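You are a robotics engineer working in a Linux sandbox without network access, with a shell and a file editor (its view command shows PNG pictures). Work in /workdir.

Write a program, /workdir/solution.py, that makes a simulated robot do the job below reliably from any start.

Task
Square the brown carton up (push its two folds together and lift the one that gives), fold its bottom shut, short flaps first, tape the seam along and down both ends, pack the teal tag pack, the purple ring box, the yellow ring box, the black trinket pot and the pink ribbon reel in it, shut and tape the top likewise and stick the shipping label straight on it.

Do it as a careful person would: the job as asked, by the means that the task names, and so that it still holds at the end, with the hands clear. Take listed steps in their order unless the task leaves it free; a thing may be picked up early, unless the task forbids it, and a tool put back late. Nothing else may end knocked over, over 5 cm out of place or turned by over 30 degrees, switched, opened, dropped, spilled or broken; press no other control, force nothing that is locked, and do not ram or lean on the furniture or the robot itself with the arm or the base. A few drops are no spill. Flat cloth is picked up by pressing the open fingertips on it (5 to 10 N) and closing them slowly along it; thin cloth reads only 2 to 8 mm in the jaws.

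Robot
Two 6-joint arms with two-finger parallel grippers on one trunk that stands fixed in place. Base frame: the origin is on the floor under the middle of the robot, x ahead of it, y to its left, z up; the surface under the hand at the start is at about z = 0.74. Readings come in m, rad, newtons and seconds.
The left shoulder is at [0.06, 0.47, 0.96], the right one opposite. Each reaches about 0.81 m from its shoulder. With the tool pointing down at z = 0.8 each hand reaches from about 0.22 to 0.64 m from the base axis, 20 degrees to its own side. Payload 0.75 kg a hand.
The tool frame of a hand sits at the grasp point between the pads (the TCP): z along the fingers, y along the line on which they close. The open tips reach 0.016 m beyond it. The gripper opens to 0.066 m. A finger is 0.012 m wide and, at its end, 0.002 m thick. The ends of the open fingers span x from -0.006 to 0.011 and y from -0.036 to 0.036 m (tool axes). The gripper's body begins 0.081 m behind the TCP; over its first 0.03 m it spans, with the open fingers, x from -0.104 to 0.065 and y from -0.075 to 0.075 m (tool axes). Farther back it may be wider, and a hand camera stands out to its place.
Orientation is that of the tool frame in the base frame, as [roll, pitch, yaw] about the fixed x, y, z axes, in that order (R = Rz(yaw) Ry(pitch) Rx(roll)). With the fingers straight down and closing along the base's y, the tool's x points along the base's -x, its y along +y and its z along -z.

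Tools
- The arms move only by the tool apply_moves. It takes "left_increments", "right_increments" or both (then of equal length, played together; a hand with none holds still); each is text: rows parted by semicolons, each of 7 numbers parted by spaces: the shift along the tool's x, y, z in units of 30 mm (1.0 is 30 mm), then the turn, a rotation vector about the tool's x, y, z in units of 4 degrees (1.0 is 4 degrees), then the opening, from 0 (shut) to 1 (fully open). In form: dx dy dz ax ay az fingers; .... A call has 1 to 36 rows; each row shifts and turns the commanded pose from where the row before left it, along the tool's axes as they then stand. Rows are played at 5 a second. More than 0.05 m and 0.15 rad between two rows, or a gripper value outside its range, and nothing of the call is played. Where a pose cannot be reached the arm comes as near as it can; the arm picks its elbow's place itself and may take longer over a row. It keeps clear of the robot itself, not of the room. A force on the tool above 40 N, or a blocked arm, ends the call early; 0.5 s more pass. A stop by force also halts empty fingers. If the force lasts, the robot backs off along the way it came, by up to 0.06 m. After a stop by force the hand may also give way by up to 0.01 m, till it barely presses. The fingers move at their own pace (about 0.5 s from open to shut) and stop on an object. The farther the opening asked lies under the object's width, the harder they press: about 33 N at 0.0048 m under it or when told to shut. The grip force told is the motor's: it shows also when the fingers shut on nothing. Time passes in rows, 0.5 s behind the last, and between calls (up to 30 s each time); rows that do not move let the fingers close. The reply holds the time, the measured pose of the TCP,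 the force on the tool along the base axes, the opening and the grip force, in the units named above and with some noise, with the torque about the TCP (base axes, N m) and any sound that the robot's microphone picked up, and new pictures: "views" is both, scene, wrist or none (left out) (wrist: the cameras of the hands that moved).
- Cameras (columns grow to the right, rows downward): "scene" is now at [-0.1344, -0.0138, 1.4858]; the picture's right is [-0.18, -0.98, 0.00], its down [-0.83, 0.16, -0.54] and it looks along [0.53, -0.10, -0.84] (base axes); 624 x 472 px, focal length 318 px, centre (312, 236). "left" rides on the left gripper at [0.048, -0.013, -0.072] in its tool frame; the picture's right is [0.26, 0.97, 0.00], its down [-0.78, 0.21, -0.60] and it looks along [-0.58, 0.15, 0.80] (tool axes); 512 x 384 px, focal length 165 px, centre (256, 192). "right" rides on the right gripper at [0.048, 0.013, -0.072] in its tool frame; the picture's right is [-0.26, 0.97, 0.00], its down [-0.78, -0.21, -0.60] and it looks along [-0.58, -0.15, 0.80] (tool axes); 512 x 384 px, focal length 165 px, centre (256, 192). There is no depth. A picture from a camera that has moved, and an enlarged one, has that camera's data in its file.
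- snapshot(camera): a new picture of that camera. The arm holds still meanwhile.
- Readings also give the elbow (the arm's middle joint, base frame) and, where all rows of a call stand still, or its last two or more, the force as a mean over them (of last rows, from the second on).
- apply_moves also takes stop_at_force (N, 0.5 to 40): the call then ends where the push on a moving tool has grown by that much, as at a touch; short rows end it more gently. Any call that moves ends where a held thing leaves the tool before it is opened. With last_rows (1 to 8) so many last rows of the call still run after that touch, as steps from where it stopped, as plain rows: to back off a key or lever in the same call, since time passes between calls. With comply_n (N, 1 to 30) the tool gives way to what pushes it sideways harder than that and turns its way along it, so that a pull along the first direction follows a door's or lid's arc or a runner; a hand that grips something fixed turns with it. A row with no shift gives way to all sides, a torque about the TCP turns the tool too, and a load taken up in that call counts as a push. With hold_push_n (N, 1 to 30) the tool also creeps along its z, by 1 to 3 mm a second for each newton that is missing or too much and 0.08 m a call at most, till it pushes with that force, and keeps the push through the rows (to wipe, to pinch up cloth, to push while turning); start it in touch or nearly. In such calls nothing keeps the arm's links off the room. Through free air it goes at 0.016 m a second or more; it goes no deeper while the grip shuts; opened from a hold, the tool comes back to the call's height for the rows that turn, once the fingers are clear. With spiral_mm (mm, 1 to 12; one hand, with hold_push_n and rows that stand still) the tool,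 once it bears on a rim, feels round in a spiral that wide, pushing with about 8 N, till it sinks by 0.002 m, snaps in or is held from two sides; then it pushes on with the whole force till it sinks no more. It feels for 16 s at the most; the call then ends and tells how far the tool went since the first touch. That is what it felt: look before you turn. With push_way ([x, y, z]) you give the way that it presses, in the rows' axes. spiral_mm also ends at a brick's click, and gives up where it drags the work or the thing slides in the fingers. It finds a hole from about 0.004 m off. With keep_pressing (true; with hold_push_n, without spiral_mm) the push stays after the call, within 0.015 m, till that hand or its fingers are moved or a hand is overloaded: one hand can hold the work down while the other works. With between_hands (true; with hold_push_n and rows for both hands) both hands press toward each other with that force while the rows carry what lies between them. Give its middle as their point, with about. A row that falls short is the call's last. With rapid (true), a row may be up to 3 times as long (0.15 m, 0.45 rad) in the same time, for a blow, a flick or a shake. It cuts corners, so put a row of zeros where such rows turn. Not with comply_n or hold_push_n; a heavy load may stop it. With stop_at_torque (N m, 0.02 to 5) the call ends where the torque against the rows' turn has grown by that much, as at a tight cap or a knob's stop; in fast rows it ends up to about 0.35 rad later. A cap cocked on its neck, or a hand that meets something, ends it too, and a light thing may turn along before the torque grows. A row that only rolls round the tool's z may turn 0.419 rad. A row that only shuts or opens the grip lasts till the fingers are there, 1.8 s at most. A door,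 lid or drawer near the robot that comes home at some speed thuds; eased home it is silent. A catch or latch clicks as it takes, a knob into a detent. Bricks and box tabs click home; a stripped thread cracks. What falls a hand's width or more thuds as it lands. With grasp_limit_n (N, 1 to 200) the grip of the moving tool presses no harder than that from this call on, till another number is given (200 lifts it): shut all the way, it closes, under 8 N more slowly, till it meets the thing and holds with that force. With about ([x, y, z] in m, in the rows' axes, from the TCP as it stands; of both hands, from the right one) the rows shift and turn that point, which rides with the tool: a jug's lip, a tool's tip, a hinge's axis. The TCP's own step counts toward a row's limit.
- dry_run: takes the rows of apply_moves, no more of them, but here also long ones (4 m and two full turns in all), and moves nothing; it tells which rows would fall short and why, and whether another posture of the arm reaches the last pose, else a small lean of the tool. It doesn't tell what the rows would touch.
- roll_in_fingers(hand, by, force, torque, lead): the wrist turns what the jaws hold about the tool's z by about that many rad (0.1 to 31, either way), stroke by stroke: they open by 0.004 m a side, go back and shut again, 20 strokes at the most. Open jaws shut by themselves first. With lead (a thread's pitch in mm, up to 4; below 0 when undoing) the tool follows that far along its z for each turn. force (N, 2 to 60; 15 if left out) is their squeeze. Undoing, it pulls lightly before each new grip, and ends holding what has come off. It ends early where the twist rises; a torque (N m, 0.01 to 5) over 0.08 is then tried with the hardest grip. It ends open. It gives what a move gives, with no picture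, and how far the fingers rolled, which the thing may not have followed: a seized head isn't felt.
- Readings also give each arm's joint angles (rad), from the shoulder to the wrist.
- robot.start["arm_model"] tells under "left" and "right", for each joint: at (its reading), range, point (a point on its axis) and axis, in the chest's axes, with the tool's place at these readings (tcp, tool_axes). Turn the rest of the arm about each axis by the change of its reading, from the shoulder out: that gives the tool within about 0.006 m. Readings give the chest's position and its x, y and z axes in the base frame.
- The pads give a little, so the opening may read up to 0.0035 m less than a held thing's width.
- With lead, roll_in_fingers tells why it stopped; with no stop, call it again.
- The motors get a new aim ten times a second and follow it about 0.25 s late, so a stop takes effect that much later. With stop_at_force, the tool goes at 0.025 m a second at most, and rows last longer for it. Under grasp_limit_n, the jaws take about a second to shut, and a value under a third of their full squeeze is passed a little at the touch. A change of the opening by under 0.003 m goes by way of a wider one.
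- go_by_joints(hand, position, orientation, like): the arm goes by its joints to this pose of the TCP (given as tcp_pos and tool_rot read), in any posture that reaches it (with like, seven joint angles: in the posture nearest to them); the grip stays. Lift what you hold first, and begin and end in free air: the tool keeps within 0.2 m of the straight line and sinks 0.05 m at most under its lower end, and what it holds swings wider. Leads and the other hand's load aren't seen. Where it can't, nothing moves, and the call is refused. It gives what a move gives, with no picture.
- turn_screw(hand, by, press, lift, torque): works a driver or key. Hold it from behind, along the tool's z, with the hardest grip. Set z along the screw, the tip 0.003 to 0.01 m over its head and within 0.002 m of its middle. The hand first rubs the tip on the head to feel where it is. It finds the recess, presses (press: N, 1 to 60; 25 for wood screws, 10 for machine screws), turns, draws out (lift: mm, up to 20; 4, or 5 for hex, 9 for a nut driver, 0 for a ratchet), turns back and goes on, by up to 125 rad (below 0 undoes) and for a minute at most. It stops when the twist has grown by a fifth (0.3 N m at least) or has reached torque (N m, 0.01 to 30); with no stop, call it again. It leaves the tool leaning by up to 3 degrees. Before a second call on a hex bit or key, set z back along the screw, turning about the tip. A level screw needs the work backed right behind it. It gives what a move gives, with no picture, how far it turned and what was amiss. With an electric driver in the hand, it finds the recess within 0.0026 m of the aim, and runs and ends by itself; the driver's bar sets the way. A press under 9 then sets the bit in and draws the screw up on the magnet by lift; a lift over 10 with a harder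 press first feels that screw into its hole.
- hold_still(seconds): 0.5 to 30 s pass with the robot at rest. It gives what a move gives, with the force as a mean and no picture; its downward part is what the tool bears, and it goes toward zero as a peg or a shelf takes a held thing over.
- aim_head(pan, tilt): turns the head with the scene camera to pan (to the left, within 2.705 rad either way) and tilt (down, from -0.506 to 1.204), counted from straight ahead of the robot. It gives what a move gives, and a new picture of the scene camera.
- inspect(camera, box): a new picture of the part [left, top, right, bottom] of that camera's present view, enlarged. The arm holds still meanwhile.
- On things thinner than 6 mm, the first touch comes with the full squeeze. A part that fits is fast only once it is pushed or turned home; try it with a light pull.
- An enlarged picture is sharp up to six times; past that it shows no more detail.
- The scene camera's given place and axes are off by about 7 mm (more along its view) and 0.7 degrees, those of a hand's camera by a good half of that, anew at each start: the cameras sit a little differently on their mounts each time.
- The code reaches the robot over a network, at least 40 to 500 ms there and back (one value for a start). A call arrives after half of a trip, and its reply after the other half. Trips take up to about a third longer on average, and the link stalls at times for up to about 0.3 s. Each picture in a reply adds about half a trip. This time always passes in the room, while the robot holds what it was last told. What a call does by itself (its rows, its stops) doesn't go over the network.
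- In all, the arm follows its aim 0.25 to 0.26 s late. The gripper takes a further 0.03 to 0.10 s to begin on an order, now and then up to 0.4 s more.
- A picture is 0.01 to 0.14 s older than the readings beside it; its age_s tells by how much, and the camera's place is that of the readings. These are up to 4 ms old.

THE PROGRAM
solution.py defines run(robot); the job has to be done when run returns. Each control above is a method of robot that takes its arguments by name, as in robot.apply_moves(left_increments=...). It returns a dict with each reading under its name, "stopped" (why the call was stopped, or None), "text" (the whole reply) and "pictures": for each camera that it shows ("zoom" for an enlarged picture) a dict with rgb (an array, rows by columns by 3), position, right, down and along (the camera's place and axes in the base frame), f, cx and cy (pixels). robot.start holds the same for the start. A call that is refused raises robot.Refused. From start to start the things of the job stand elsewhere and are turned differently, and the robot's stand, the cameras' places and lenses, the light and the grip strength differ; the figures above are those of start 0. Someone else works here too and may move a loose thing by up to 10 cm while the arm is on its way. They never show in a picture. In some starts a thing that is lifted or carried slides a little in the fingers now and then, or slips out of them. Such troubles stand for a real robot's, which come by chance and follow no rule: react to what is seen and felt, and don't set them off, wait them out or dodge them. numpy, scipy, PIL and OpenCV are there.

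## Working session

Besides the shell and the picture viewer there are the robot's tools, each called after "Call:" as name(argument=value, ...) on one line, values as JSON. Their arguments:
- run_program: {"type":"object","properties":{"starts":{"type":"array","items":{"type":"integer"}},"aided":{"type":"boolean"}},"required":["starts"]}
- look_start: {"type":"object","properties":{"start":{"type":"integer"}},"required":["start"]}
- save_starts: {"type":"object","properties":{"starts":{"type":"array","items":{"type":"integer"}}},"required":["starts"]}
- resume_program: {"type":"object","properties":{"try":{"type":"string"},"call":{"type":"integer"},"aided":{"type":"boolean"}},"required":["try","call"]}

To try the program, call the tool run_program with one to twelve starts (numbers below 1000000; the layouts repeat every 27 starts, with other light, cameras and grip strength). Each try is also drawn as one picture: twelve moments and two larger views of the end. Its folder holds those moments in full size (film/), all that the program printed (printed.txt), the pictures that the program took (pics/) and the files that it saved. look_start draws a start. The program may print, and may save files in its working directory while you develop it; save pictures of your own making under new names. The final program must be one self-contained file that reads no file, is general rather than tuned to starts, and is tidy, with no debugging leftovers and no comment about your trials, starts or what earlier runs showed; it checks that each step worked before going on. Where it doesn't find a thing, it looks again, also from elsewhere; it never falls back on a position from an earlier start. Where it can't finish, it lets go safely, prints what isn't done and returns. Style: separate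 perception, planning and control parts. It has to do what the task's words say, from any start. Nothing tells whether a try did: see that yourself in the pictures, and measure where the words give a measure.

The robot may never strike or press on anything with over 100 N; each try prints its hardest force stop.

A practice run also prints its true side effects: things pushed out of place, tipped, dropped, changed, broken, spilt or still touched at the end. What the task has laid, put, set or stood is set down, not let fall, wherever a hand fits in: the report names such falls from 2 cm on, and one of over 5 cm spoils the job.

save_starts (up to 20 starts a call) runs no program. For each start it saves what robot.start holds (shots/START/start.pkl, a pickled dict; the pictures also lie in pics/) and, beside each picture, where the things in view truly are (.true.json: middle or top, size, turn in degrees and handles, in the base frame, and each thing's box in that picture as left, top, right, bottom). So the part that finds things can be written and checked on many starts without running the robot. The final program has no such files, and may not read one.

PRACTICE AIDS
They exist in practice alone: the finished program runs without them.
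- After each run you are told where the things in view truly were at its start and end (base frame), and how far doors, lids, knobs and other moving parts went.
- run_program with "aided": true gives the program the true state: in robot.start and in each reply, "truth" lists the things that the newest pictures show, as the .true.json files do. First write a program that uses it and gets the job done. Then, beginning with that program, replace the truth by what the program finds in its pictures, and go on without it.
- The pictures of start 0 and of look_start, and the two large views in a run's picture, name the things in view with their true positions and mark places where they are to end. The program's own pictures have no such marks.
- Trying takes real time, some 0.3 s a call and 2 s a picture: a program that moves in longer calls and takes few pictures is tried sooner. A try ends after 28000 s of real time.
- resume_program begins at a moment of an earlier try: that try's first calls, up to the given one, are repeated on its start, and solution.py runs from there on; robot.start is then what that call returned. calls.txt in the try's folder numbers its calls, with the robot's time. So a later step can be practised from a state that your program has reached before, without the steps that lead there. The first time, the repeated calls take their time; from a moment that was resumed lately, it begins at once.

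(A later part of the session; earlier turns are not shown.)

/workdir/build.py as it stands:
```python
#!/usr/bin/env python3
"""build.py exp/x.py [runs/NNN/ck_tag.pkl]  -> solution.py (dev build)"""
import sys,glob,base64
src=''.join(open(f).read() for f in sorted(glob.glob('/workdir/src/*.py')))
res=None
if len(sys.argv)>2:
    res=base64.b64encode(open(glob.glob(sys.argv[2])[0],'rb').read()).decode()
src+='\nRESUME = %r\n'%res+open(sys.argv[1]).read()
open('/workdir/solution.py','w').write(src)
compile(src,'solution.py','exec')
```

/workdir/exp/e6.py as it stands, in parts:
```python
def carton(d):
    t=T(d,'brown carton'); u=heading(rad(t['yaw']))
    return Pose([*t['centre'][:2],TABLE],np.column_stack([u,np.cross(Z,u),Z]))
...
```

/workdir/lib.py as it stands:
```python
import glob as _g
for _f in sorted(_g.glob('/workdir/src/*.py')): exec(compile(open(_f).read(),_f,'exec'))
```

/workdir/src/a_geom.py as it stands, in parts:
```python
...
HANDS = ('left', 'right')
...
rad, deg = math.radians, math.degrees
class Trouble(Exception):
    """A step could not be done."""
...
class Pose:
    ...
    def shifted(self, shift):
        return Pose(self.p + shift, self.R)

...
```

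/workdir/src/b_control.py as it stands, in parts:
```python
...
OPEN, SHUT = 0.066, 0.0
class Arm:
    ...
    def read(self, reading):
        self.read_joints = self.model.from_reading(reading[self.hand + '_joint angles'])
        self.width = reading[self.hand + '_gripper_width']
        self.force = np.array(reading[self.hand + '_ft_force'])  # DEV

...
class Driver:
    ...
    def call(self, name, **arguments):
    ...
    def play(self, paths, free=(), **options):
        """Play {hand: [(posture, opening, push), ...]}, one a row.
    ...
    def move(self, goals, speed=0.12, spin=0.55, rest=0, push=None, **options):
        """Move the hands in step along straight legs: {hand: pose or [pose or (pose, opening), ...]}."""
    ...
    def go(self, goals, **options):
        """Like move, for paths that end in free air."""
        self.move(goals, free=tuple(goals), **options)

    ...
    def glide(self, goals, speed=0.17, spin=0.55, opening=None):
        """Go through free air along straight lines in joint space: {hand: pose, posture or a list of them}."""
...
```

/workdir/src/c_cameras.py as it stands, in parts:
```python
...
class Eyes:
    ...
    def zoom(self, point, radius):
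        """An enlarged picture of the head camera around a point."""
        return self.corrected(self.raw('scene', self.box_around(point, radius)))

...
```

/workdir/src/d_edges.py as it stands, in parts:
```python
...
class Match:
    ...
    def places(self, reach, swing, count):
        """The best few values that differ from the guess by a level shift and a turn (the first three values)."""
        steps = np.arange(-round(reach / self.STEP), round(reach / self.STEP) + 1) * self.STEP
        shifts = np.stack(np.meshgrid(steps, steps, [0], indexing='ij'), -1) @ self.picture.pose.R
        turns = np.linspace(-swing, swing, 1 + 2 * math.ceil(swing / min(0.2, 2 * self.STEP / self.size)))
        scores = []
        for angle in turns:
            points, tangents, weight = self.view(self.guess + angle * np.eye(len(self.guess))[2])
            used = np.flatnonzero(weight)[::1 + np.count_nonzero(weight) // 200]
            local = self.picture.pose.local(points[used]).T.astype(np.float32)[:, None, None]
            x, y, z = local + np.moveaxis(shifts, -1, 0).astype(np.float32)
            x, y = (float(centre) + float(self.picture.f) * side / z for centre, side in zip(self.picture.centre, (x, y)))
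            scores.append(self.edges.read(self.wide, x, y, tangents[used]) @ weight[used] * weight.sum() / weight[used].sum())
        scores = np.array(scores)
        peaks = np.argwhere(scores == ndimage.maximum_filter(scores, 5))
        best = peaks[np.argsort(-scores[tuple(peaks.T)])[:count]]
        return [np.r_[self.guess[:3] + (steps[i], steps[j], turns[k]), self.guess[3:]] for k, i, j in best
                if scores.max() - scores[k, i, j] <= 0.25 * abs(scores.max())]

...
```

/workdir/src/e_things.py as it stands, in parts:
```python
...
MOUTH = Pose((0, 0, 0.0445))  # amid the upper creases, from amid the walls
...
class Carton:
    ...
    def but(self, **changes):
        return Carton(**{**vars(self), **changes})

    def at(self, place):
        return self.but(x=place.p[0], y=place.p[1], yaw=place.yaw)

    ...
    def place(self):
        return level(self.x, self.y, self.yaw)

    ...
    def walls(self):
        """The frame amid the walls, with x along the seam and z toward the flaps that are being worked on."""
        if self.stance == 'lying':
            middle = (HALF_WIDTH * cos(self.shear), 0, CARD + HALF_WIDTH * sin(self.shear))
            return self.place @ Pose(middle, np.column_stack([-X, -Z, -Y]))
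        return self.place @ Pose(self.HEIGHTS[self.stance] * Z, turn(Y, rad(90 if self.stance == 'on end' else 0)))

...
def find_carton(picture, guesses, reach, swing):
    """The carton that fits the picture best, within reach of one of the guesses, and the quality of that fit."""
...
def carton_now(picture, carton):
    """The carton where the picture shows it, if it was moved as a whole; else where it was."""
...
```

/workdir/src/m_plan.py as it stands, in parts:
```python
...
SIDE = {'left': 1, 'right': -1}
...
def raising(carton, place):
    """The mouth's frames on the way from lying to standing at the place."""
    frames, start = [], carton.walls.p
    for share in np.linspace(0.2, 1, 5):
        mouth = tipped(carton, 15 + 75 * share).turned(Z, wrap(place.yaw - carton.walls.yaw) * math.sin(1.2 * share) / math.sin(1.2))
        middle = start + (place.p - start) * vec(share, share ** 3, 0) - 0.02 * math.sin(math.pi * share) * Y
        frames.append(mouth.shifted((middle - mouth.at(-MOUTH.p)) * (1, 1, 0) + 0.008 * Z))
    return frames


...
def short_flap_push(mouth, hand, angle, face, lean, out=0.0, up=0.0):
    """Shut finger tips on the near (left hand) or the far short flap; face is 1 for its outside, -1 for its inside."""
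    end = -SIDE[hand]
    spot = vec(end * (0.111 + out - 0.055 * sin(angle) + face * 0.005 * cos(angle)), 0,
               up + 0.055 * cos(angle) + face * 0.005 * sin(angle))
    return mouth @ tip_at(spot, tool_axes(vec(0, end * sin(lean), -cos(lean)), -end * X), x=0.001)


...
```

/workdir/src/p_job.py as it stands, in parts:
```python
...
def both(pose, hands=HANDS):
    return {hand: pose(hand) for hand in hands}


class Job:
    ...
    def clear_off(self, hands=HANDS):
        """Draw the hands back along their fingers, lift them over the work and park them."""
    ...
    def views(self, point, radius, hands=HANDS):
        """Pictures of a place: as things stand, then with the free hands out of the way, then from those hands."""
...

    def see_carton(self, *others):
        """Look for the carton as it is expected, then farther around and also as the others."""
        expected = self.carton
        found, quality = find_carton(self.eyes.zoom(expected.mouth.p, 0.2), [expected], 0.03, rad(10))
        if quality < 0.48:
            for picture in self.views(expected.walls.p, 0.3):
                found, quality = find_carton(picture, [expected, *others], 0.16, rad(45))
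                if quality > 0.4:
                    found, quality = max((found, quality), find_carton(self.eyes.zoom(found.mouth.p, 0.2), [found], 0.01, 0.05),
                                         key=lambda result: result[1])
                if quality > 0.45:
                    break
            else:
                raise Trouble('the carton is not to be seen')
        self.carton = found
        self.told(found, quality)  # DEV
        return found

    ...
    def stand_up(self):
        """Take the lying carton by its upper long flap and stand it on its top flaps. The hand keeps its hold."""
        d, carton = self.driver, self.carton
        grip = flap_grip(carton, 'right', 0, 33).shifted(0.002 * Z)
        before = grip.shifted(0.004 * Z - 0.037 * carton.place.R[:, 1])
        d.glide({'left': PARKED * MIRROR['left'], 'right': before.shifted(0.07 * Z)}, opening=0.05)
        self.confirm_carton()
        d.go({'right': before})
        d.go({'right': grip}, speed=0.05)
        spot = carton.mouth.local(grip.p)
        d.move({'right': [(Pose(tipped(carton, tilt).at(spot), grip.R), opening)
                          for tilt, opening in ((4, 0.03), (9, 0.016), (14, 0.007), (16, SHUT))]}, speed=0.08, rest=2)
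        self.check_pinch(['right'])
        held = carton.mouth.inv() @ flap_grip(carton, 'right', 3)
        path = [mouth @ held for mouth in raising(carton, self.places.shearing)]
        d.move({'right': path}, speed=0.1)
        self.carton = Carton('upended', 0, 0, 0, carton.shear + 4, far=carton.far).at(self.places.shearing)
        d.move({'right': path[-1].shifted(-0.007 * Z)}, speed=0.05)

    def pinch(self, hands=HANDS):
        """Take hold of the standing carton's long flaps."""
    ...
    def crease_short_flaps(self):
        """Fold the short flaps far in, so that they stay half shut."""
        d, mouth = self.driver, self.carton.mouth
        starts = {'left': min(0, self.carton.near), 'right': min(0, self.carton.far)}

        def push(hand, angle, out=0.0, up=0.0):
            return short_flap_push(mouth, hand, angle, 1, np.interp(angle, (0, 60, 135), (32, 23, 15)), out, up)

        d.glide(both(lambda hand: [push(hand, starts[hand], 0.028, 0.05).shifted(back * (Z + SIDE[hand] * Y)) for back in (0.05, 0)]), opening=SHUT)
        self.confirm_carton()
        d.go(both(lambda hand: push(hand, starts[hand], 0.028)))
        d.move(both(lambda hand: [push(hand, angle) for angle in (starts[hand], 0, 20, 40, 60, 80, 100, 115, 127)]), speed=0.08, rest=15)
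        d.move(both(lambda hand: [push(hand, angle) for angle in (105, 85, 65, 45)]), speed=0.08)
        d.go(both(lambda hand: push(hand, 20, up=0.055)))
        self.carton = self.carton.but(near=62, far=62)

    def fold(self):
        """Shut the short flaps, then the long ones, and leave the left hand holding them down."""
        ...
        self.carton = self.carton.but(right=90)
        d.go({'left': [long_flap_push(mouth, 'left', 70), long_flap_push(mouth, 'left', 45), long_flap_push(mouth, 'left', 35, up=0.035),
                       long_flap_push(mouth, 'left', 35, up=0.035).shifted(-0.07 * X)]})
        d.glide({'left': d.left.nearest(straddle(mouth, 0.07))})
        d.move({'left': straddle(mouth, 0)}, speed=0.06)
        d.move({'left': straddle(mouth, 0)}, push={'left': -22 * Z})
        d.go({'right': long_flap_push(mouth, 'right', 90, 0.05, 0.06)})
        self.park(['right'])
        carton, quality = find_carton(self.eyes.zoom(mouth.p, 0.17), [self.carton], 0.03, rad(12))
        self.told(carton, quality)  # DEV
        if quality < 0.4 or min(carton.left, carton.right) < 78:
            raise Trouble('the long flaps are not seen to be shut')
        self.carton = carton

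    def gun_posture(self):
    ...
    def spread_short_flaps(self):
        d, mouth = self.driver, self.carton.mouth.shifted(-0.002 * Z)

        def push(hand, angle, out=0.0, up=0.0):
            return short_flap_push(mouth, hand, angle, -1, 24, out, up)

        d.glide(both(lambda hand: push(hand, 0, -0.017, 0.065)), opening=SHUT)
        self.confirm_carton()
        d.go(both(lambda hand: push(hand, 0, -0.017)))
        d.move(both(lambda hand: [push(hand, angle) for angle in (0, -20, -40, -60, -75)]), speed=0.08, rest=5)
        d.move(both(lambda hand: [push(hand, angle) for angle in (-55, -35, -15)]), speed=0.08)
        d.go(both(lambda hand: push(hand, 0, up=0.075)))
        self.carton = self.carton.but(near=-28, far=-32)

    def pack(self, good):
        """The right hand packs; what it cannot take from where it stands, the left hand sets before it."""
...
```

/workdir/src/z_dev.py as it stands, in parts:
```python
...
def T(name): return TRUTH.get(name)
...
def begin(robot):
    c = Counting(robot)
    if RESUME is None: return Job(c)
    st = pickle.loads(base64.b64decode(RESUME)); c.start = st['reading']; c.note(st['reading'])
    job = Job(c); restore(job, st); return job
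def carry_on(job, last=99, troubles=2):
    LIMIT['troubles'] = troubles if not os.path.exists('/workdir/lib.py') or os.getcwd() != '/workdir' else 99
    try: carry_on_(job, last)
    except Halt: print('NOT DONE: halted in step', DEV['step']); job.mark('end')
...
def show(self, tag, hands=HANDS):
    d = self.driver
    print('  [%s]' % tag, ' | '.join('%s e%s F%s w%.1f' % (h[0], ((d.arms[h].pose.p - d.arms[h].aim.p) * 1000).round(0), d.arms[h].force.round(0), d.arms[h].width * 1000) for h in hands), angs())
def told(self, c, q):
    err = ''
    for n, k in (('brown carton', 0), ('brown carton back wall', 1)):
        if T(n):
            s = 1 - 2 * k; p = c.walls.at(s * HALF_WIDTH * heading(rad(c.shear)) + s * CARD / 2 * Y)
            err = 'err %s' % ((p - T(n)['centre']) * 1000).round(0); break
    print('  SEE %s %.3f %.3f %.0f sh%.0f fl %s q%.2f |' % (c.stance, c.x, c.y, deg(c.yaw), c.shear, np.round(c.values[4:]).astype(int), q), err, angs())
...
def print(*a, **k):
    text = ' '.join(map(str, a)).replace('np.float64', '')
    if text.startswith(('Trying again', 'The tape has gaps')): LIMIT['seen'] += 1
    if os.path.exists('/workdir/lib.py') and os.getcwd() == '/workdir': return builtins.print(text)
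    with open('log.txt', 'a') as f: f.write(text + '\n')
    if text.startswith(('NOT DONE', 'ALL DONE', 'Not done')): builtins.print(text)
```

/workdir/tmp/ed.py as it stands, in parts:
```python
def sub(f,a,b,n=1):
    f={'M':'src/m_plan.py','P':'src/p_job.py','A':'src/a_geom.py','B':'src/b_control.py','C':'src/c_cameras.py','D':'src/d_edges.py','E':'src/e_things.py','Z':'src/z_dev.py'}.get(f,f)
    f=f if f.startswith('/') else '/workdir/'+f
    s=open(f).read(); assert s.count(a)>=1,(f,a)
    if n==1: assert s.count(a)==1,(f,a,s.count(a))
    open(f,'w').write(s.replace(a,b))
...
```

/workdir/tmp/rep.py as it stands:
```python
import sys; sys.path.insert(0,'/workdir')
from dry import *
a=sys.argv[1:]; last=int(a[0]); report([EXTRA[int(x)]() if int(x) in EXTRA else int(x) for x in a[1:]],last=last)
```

```bash
cd /workdir; ls runs/070_start7/v0[01]*.jpg | tail -28 | tr '\n' ' '; ls runs/070_start0/v0*.jpg | tail -18 | tr '\n' ' '; cat mont.py
```

```text
runs/070_start7/v0051_18.jpg runs/070_start7/v0054_19.jpg runs/070_start7/v0064_20.jpg runs/070_start7/v0066_21.jpg runs/070_start7/v0077_22.jpg runs/070_start7/v0079_23.jpg runs/070_start7/v0086_24.jpg runs/070_start7/v0088_25.jpg runs/070_start7/v0094_26.jpg runs/070_start7/v0095_27.jpg runs/070_start7/v0096_28.jpg runs/070_start7/v0098_29.jpg runs/070_start7/v0105_30.jpg runs/070_start7/v0107_31.jpg runs/070_start7/v0121_32.jpg runs/070_start7/v0122_33.jpg runs/070_start7/v0124_34.jpg runs/070_start7/v0129_35.jpg runs/070_start7/v0131_36.jpg runs/070_start7/v0136_37.jpg runs/070_start7/v0138_38.jpg runs/070_start7/v0143_39.jpg runs/070_start7/v0145_40.jpg runs/070_start7/v0150_41.jpg runs/070_start7/v0152_42.jpg runs/070_start7/v0157_43.jpg runs/070_start7/v0159_44.jpg runs/070_start7/v0180_45.jpg runs/070_start0/v0086_22.jpg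 runs/070_start0/v0088_23.jpg runs/070_start0/v0094_24.jpg runs/070_start0/v0095_25.jpg runs/070_start0/v0096_26.jpg runs/070_start0/v0098_27.jpg runs/070_start0/v0101_28.jpg runs/070_start0/v0104_29.jpg runs/070_start0/v0107_30.jpg runs/070_start0/v0108_31.jpg runs/070_start0/v0108_32.jpg runs/070_start0/v0110_33.jpg runs/070_start0/v0110_34.jpg runs/070_start0/v0113_35.jpg runs/070_start0/v0113_36.jpg runs/070_start0/v0116_37.jpg runs/070_start0/v0116_38.jpg runs/070_start0/v0117_39.jpg #!/usr/bin/env python3
"""mont.py out cols scale files..."""
import sys
from PIL import Image, ImageDraw
def mont(out, cols, scale, files):
    ims=[Image.open(f).convert('RGB') for f in files]
    ims=[i.resize((int(i.width*scale),int(i.height*scale)),Image.LANCZOS) for i in ims]
    w=max(i.width for i in ims);h=max(i.height for i in ims)
    rows=(len(ims)+cols-1)//cols
    M=Image.new('RGB',(w*cols,h*rows))
    d=ImageDraw.Draw(M)
    for k,i in enumerate(ims):
        M.paste(i,((k%cols)*w,(k//cols)*h))
        n=files[k].split('/')
        lab=(n[-3][-10:]+'/' if len(n)>2 else '')+n[-1][:-4]
        d.rectangle([(k%cols)*w,(k//cols)*h,(k%cols)*w+6*len(lab)+4,(k//cols)*h+12],fill=(0,0,0))
        d.text(((k%cols)*w+2,(k//cols)*h),lab,fill=(255,255,0))
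    M.save(out)
if __name__=='__main__':
    mont(sys.argv[1],int(sys.argv[2]),float(sys.argv[3]),sys.argv[4:])
```

```bash
cd /workdir; r=runs/070_start7; python3 mont.py tmp/m.png 4 0.62 $r/v0094_26.jpg runs/070_start0/v0094_24.jpg $r/v0105_30.jpg $r/v0122_33.jpg $r/v0129_35.jpg $r/v0136_37.jpg $r/v0143_39.jpg $r/v0150_41.jpg $r/v0157_43.jpg $r/v0180_45.jpg $r/v0124_34.jpg $r/v0159_44.jpg; python3 -c "
from PIL import Image; print(Image.open('tmp/m.png').size)"
```

```text
(1544, 876)
```

View /workdir/tmp/m.png

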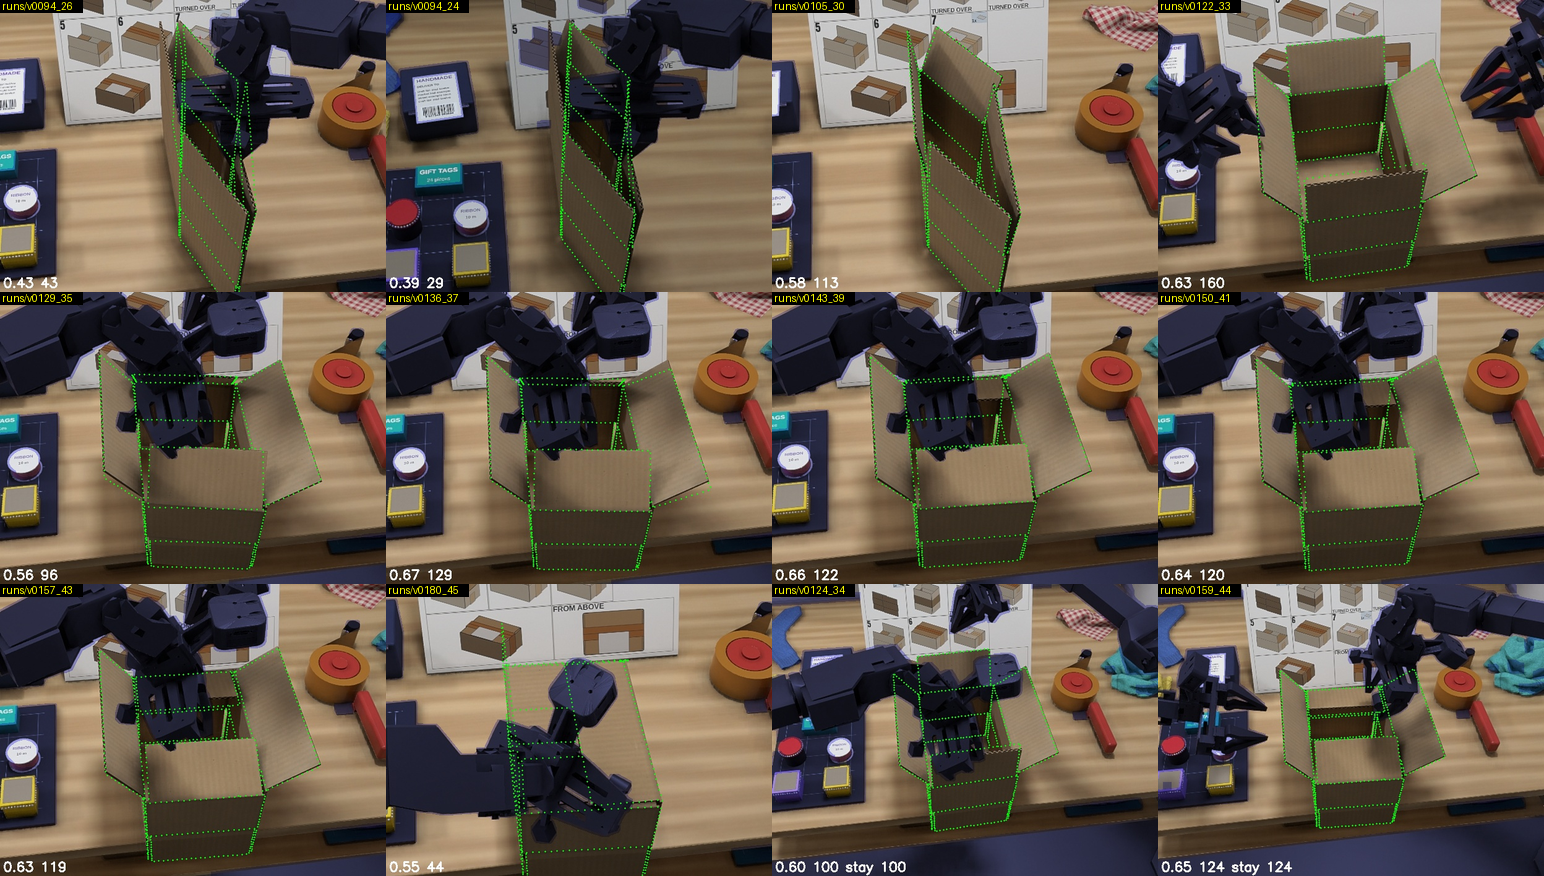

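```bash
cd /workdir; cat > exp/x.py <<'EOF'
def run(robot):
    job = begin(robot); self = job
    self.see_carton()
    d, mouth = self.driver, self.carton.mouth
    starts = {'left': min(0, self.carton.near), 'right': min(0, self.carton.far)}
    def push(hand, angle, out=0.0, up=0.0):
        return short_flap_push(mouth, hand, angle, 1, np.interp(angle, (0, 60, 135), (32, 23, 15)), out, up)
    d.glide(both(lambda hand: [push(hand, starts[hand], 0.028, 0.05).shifted(back * (Z + SIDE[hand] * Y)) for back in (0.05, 0)]), opening=SHUT)
    self.show('over')
    d.go(both(lambda hand: push(hand, starts[hand], 0.028)))
    self.show('out')
    d.move(both(lambda hand: push(hand, starts[hand])), speed=0.08)
    for angle in (0, 20, 40, 60, 80, 100, 115, 127):
        d.move(both(lambda hand: push(hand, angle)), speed=0.08)
        self.show(angle); print('    ', [(T(n) or {}).get(k) for n in ('brown carton', 'brown carton back wall') for k in ('centre', 'yaw', 'tilt')])
        if angle in (40, 80, 127): self.eyes.zoom(mouth.p, 0.17)
EOF
./build.py exp/x.py runs/070_start7/ck_0121.pkl
```

```text
(no output)
```

Call:
resume_program(try="070_start7", call=121, aided=true)

```text
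start 7: the program crashed; ended at 281 s after 11 calls; force stops 0; side effects: none; picture: runs/071_start7/film.png
truly, at the start (base frame, m): brown carton middle [0.419, -0.052, 0.742], turned -85.0 degrees; teal tag pack middle [0.54, 0.212, 0.76], turned -90.0 degrees; brown carton inside top [0.379, -0.055, 0.818], turned -85.0 degrees; purple ring box middle [0.369, 0.262, 0.768], turned -90.0 degrees; yellow ring box middle [0.369, 0.162, 0.768], turned -90.0 degrees; black trinket pot middle [0.456, 0.262, 0.771], turned -90.0 degrees; pink ribbon reel middle [0.456, 0.162, 0.761], turned -90.0 degrees; shipping label middle [0.66, 0.194, 0.815], turned -89.0 degrees; brown carton left bottom flap middle [0.336, -0.023, 0.748], turned to 0.0 degrees (shut 90.0, open 0.0); brown carton front bottom flap middle [0.335, -0.058, 0.742], turned to 0.0 degrees (shut 90.0, open 0.0); black work board middle [0.454, 0.212, 0.744], turned -90.0 degrees; brown carton left wall middle [0.416, -0.017, 0.748], turned to 2.0 degrees (shut 90.0, open 0.0); brown carton back bottom flap middle [0.347, -0.208, 0.751], turned to 0.0 degrees (shut 90.0, open 0.0); brown carton back wall middle [0.431, -0.201, 0.751], turned to 178.0 degrees (shut 90.0, open 0.0); brown carton left top flap middle [0.496, -0.01, 0.748], turned to 0.0 degrees (shut 90.0, open 0.0); brown carton front top flap middle [0.502, -0.045, 0.742], turned to 0.0 degrees (shut 90.0, open 0.0)
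truly, at the end (base frame, m): brown carton middle [0.506, -0.174, 0.795], turned -174.0 degrees; teal tag pack middle [0.54, 0.212, 0.76], turned -90.0 degrees; purple ring box middle [0.369, 0.262, 0.768], turned -90.0 degrees; yellow ring box middle [0.369, 0.162, 0.768], turned -90.0 degrees; black trinket pot middle [0.456, 0.262, 0.771], turned -90.0 degrees; pink ribbon reel middle [0.456, 0.162, 0.761], turned -90.0 degrees; shipping label middle [0.66, 0.194, 0.815], turned -89.0 degrees; brown carton right bottom flap middle [0.332, -0.273, 0.78], turned to 0.1 degrees (shut 90.0, open 0.0); brown carton back bottom flap middle [0.371, -0.275, 0.75], turned to -7.2 degrees (shut 90.0, open 0.0); brown carton right wall middle [0.324, -0.194, 0.774], turned to 16.7 degrees (shut 90.0, open 0.0); red tape gun middle [0.535, -0.416, 0.769], turned -1.0 degrees; brown carton front bottom flap middle [0.514, -0.258, 0.802], turned to -0.4 degrees (shut 90.0, open 0.0); brown carton back wall middle [0.363, -0.192, 0.748], turned to 163.3 degrees (shut 90.0, open 0.0)
truly, parts that move: brown carton left bottom flap turns from 90 (shut) to 0 (open) degrees: 0 at the start, -46.7 to 0 on the way, -20.8 at the end; brown carton front bottom flap turns from 90 (shut) to 0 (open) degrees: 0 at the start, -1.2 to 14.4 on the way, -0.4 at the end; brown carton left wall turns from 90 (shut) to 0 (open) degrees: 2 at the start, 2 to 51.2 on the way, 23.8 at the end; brown carton back bottom flap turns from 90 (shut) to 0 (open) degrees: 0 at the start, -15.5 to 0 on the way, -7.2 at the end; brown carton back wall turns from 90 (shut) to 0 (open) degrees: 178 at the start, 128.8 to 178 on the way, 163.3 at the end; brown carton left top flap turns from 90 (shut) to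 0 (open) degrees: 0 at the start, -1.4 to 2.2 on the way, 1.2 at the end; brown carton front top flap turns from 90 (shut) to 0 (open) degrees: 0 at the start, -2.1 to 2.6 on the way, -0.8 at the end; brown carton back top flap turns from 90 (shut) to 0 (open) degrees: 0 at the start, -5 to 2.5 on the way, 2 at the end
solution.py:807: RuntimeWarning: divide by zero encountered in divide
  x, y = (float(centre) + float(self.picture.f) * side / z for centre, side in zip(self.picture.centre, (x, y)))
solution.py:757: RuntimeWarning: invalid value encountered in cast
  return np.take(table, ((way * height + y.astype(int)) * width + x.astype(int)) * inside) * inside
Traceback (most recent call last):
  File "solution.py", line 2207, in run
    self.see_carton()
    ~~~~~~~~~~~~~~~^^
  File "solution.py", line 1447, in see_carton
    raise Trouble('the carton is not to be seen')
<run_path>.Trouble: the carton is not to be seen
```

```bash
cd /workdir; ls runs/071_start7/film runs/070_start7/film; sed -n 88,108p runs/070_start7/calls.txt | cut -c1-150; python3 mont.py tmp/m.png 4 0.6 runs/071_start7/film/0[5-9]*.png runs/071_start7/film/1*.png
```

```text
runs/070_start7/film:
00_0s.png
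01_14s.png
02_41s.png
03_61s.png
04_87s.png
05_109s.png
06_148s.png
07_181s.png
08_229s.png
09_271s.png
10_345s.png
11_413s.png

runs/071_start7/film:
00_0s.png
01_18s.png
02_40s.png
03_59s.png
04_79s.png
05_96s.png
06_119s.png
07_145s.png
08_178s.png
09_212s.png
10_253s.png
11_281s.png
88 159.5 s inspect
89 162.2 s apply_moves
90 163.8 s apply_moves
91 166.1 s apply_moves
92 171.0 s apply_moves
93 172.0 s apply_moves
94 172.4 s inspect
95 176.7 s inspect
96 180.9 s inspect
97 188.3 s apply_moves
98 188.6 s inspect
99 190.6 s apply_moves
100 192.2 s apply_moves
101 194.2 s apply_moves
102 195.3 s apply_moves
103 196.5 s apply_moves
104 203.1 s apply_moves
105 203.4 s inspect
106 211.2 s apply_moves
107 211.4 s inspect
108 213.5 s apply_moves
```

View /workdir/tmp/m.png

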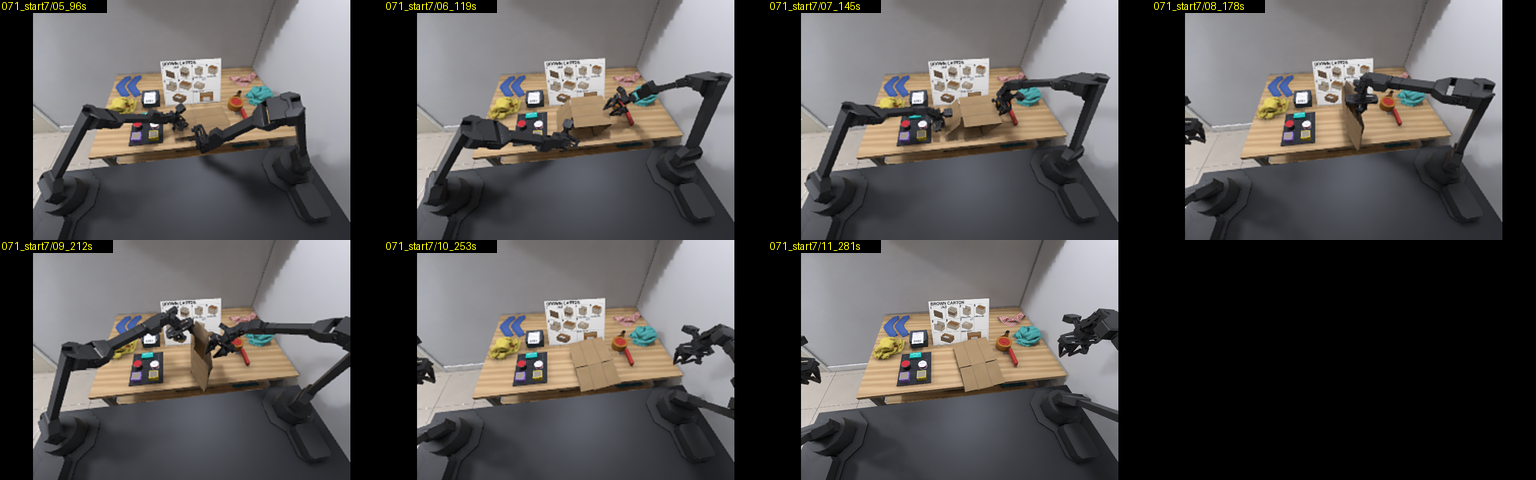

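```bash
cd /workdir; cat > tmp/e1.py <<'EOF'
import sys; sys.path.insert(0,'tmp'); from ed import *
sub('M', """        frames.append(mouth.shifted((middle - mouth.at(-MOUTH.p)) * (1, 1, 0) + 0.008 * Z))
    return frames
""", """        frames.append(mouth.shifted((middle - mouth.at(-MOUTH.p)) * (1, 1, 0) + min(0.03, 0.05 * share) * Z))
    return frames
""")
sub('M', '''"""The mouth's frames on the way from lying to standing at the place."""''', '''"""The mouth's frames on the way from lying to hanging 0.03 m over the place."""''')
sub('P', """        d.move({'right': path}, speed=0.1)
""", """        d.move({'right': path}, speed=0.1, rest=3)
        self.show('hanging', ['right'])  # DEV
        d.move({'right': path[-1].shifted(-0.028 * Z)}, speed=0.05)
""")
sub('P', """            self.see_carton()
            self.pinch(['left'])""", """            self.see_carton(free=[])
            self.pinch(['left'])""")
sub('P', "def see_carton(self, *others):", "def see_carton(self, *others, free=HANDS):")
sub('P', "for picture in self.views(expected.walls.p, 0.3):", "for picture in self.views(expected.walls.p, 0.3, free):")
sub('P', """        self.carton = self.carton.but(near=62, far=62)
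""", """        self.carton = self.carton.but(near=62, far=62)
        self.clear_off()
""")
sub('P', """        self.carton = self.carton.but(near=-28, far=-32)
""", """        self.carton = self.carton.but(near=-28, far=-32)
        self.clear_off()
""")
sub('P', """        carton, quality = find_carton(self.eyes.zoom(mouth.p, 0.17), [self.carton], 0.03, rad(12))
        self.told(carton, quality)  # DEV
        if quality < 0.4 or min(carton.left, carton.right) < 78:
            raise Trouble('the long flaps are not seen to be shut')
        self.carton = carton
""", """        self.show('straddled', ['left'])  # DEV
        picture = self.eyes.zoom(mouth.p, 0.2)
        self.carton = carton_now(picture, self.carton.but(shear=90))
        self.told(self.carton, 0)  # DEV
        if d.left.lag > 0.012 or find_carton(picture, [self.carton], 0.005, 0.02)[0].right < 75:
            raise Trouble('the long flaps do not stay shut')
""")
sub('D', "            x, y, z = local + np.moveaxis(shifts, -1, 0).astype(np.float32)\n", "            x, y, z = local + np.moveaxis(shifts, -1, 0).astype(np.float32)\n            z = np.maximum(z, 0.01)\n")
s=open('src/z_dev.py').read()
s+='''
def trace(*names, rows=4):
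    """log the truth every few rows of the contact moves in these Job methods"""
    def wrap_method(name):
        f = getattr(Job, name)
        def g(self, *a, **k):
            d = self.driver; play, call = d.play, d.call
            def play2(paths, free=(), **o):
                if free: return play(paths, free, **o)
                def call2(n, **kk):
                    r = call(n, **kk); c = T('brown carton') or T('brown carton back wall') or {}
                    self.show('%s #%d' % (name[:6], DEV['n']), list(paths)); print('       ', c.get('centre'), c.get('yaw'), c.get('tilt')); return r
                d.MAX_ROWS, d.call = rows, call2
                try: return play(paths, free, **o)
                finally: del d.MAX_ROWS, d.call
            d.play = play2
            try: return f(self, *a, **k)
            finally: del d.play
        setattr(Job, name, g)
    for name in names: wrap_method(name)
'''
open('src/z_dev.py','w').write(s)
EOF
python3 tmp/e1.py; cat > exp/x.py <<'EOF'
def run(robot):
    trace('crease_short_flaps')
    carry_on(begin(robot), 3)
EOF
./build.py exp/x.py; python3 tmp/rep.py 2 7 0 | tail -20 & python3 tmp/rep.py 2 14 15 | tail; wait
```

```text
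7 edge 0.112 t 181
0 edge 0.012 t 194
bend_flap:lyin r plate 0.009 rail line229 starts [0, 7]
shear/splay:upen l q4 0.182  starts [7, 0]
drag:lyin l goods 0.000 cube line196 starts [14, 15]
bend_flap:lyin l joint 0.030 [-55.  65.  51. -25.  18.  31.] starts [14, 15]
bend_flap:lyin r plate 0.009 rail line229 starts [15, 14]
squeeze:lyin l goods 0.009 cube line268 starts [14]
stand_up:upen CARTON feeder 0.010  starts [14]
pinch:upen CARTON feeder 0.010  starts [14]
shear/splay:upen l q4 0.175  starts [14, 15]
drag:lyin CARTON card 0.000  starts [15]
drag:lyin CARTON gun 0.011  starts [15]
squeeze:lyin r gun 0.003 finger line266 starts [15]
```

```bash
cd /workdir; cat > exp/x.py <<'EOF'
def run(robot):
    trace('crease_short_flaps')
    carry_on(begin(robot), 5)
EOF
./build.py exp/x.py
```

```text
(no output)
```

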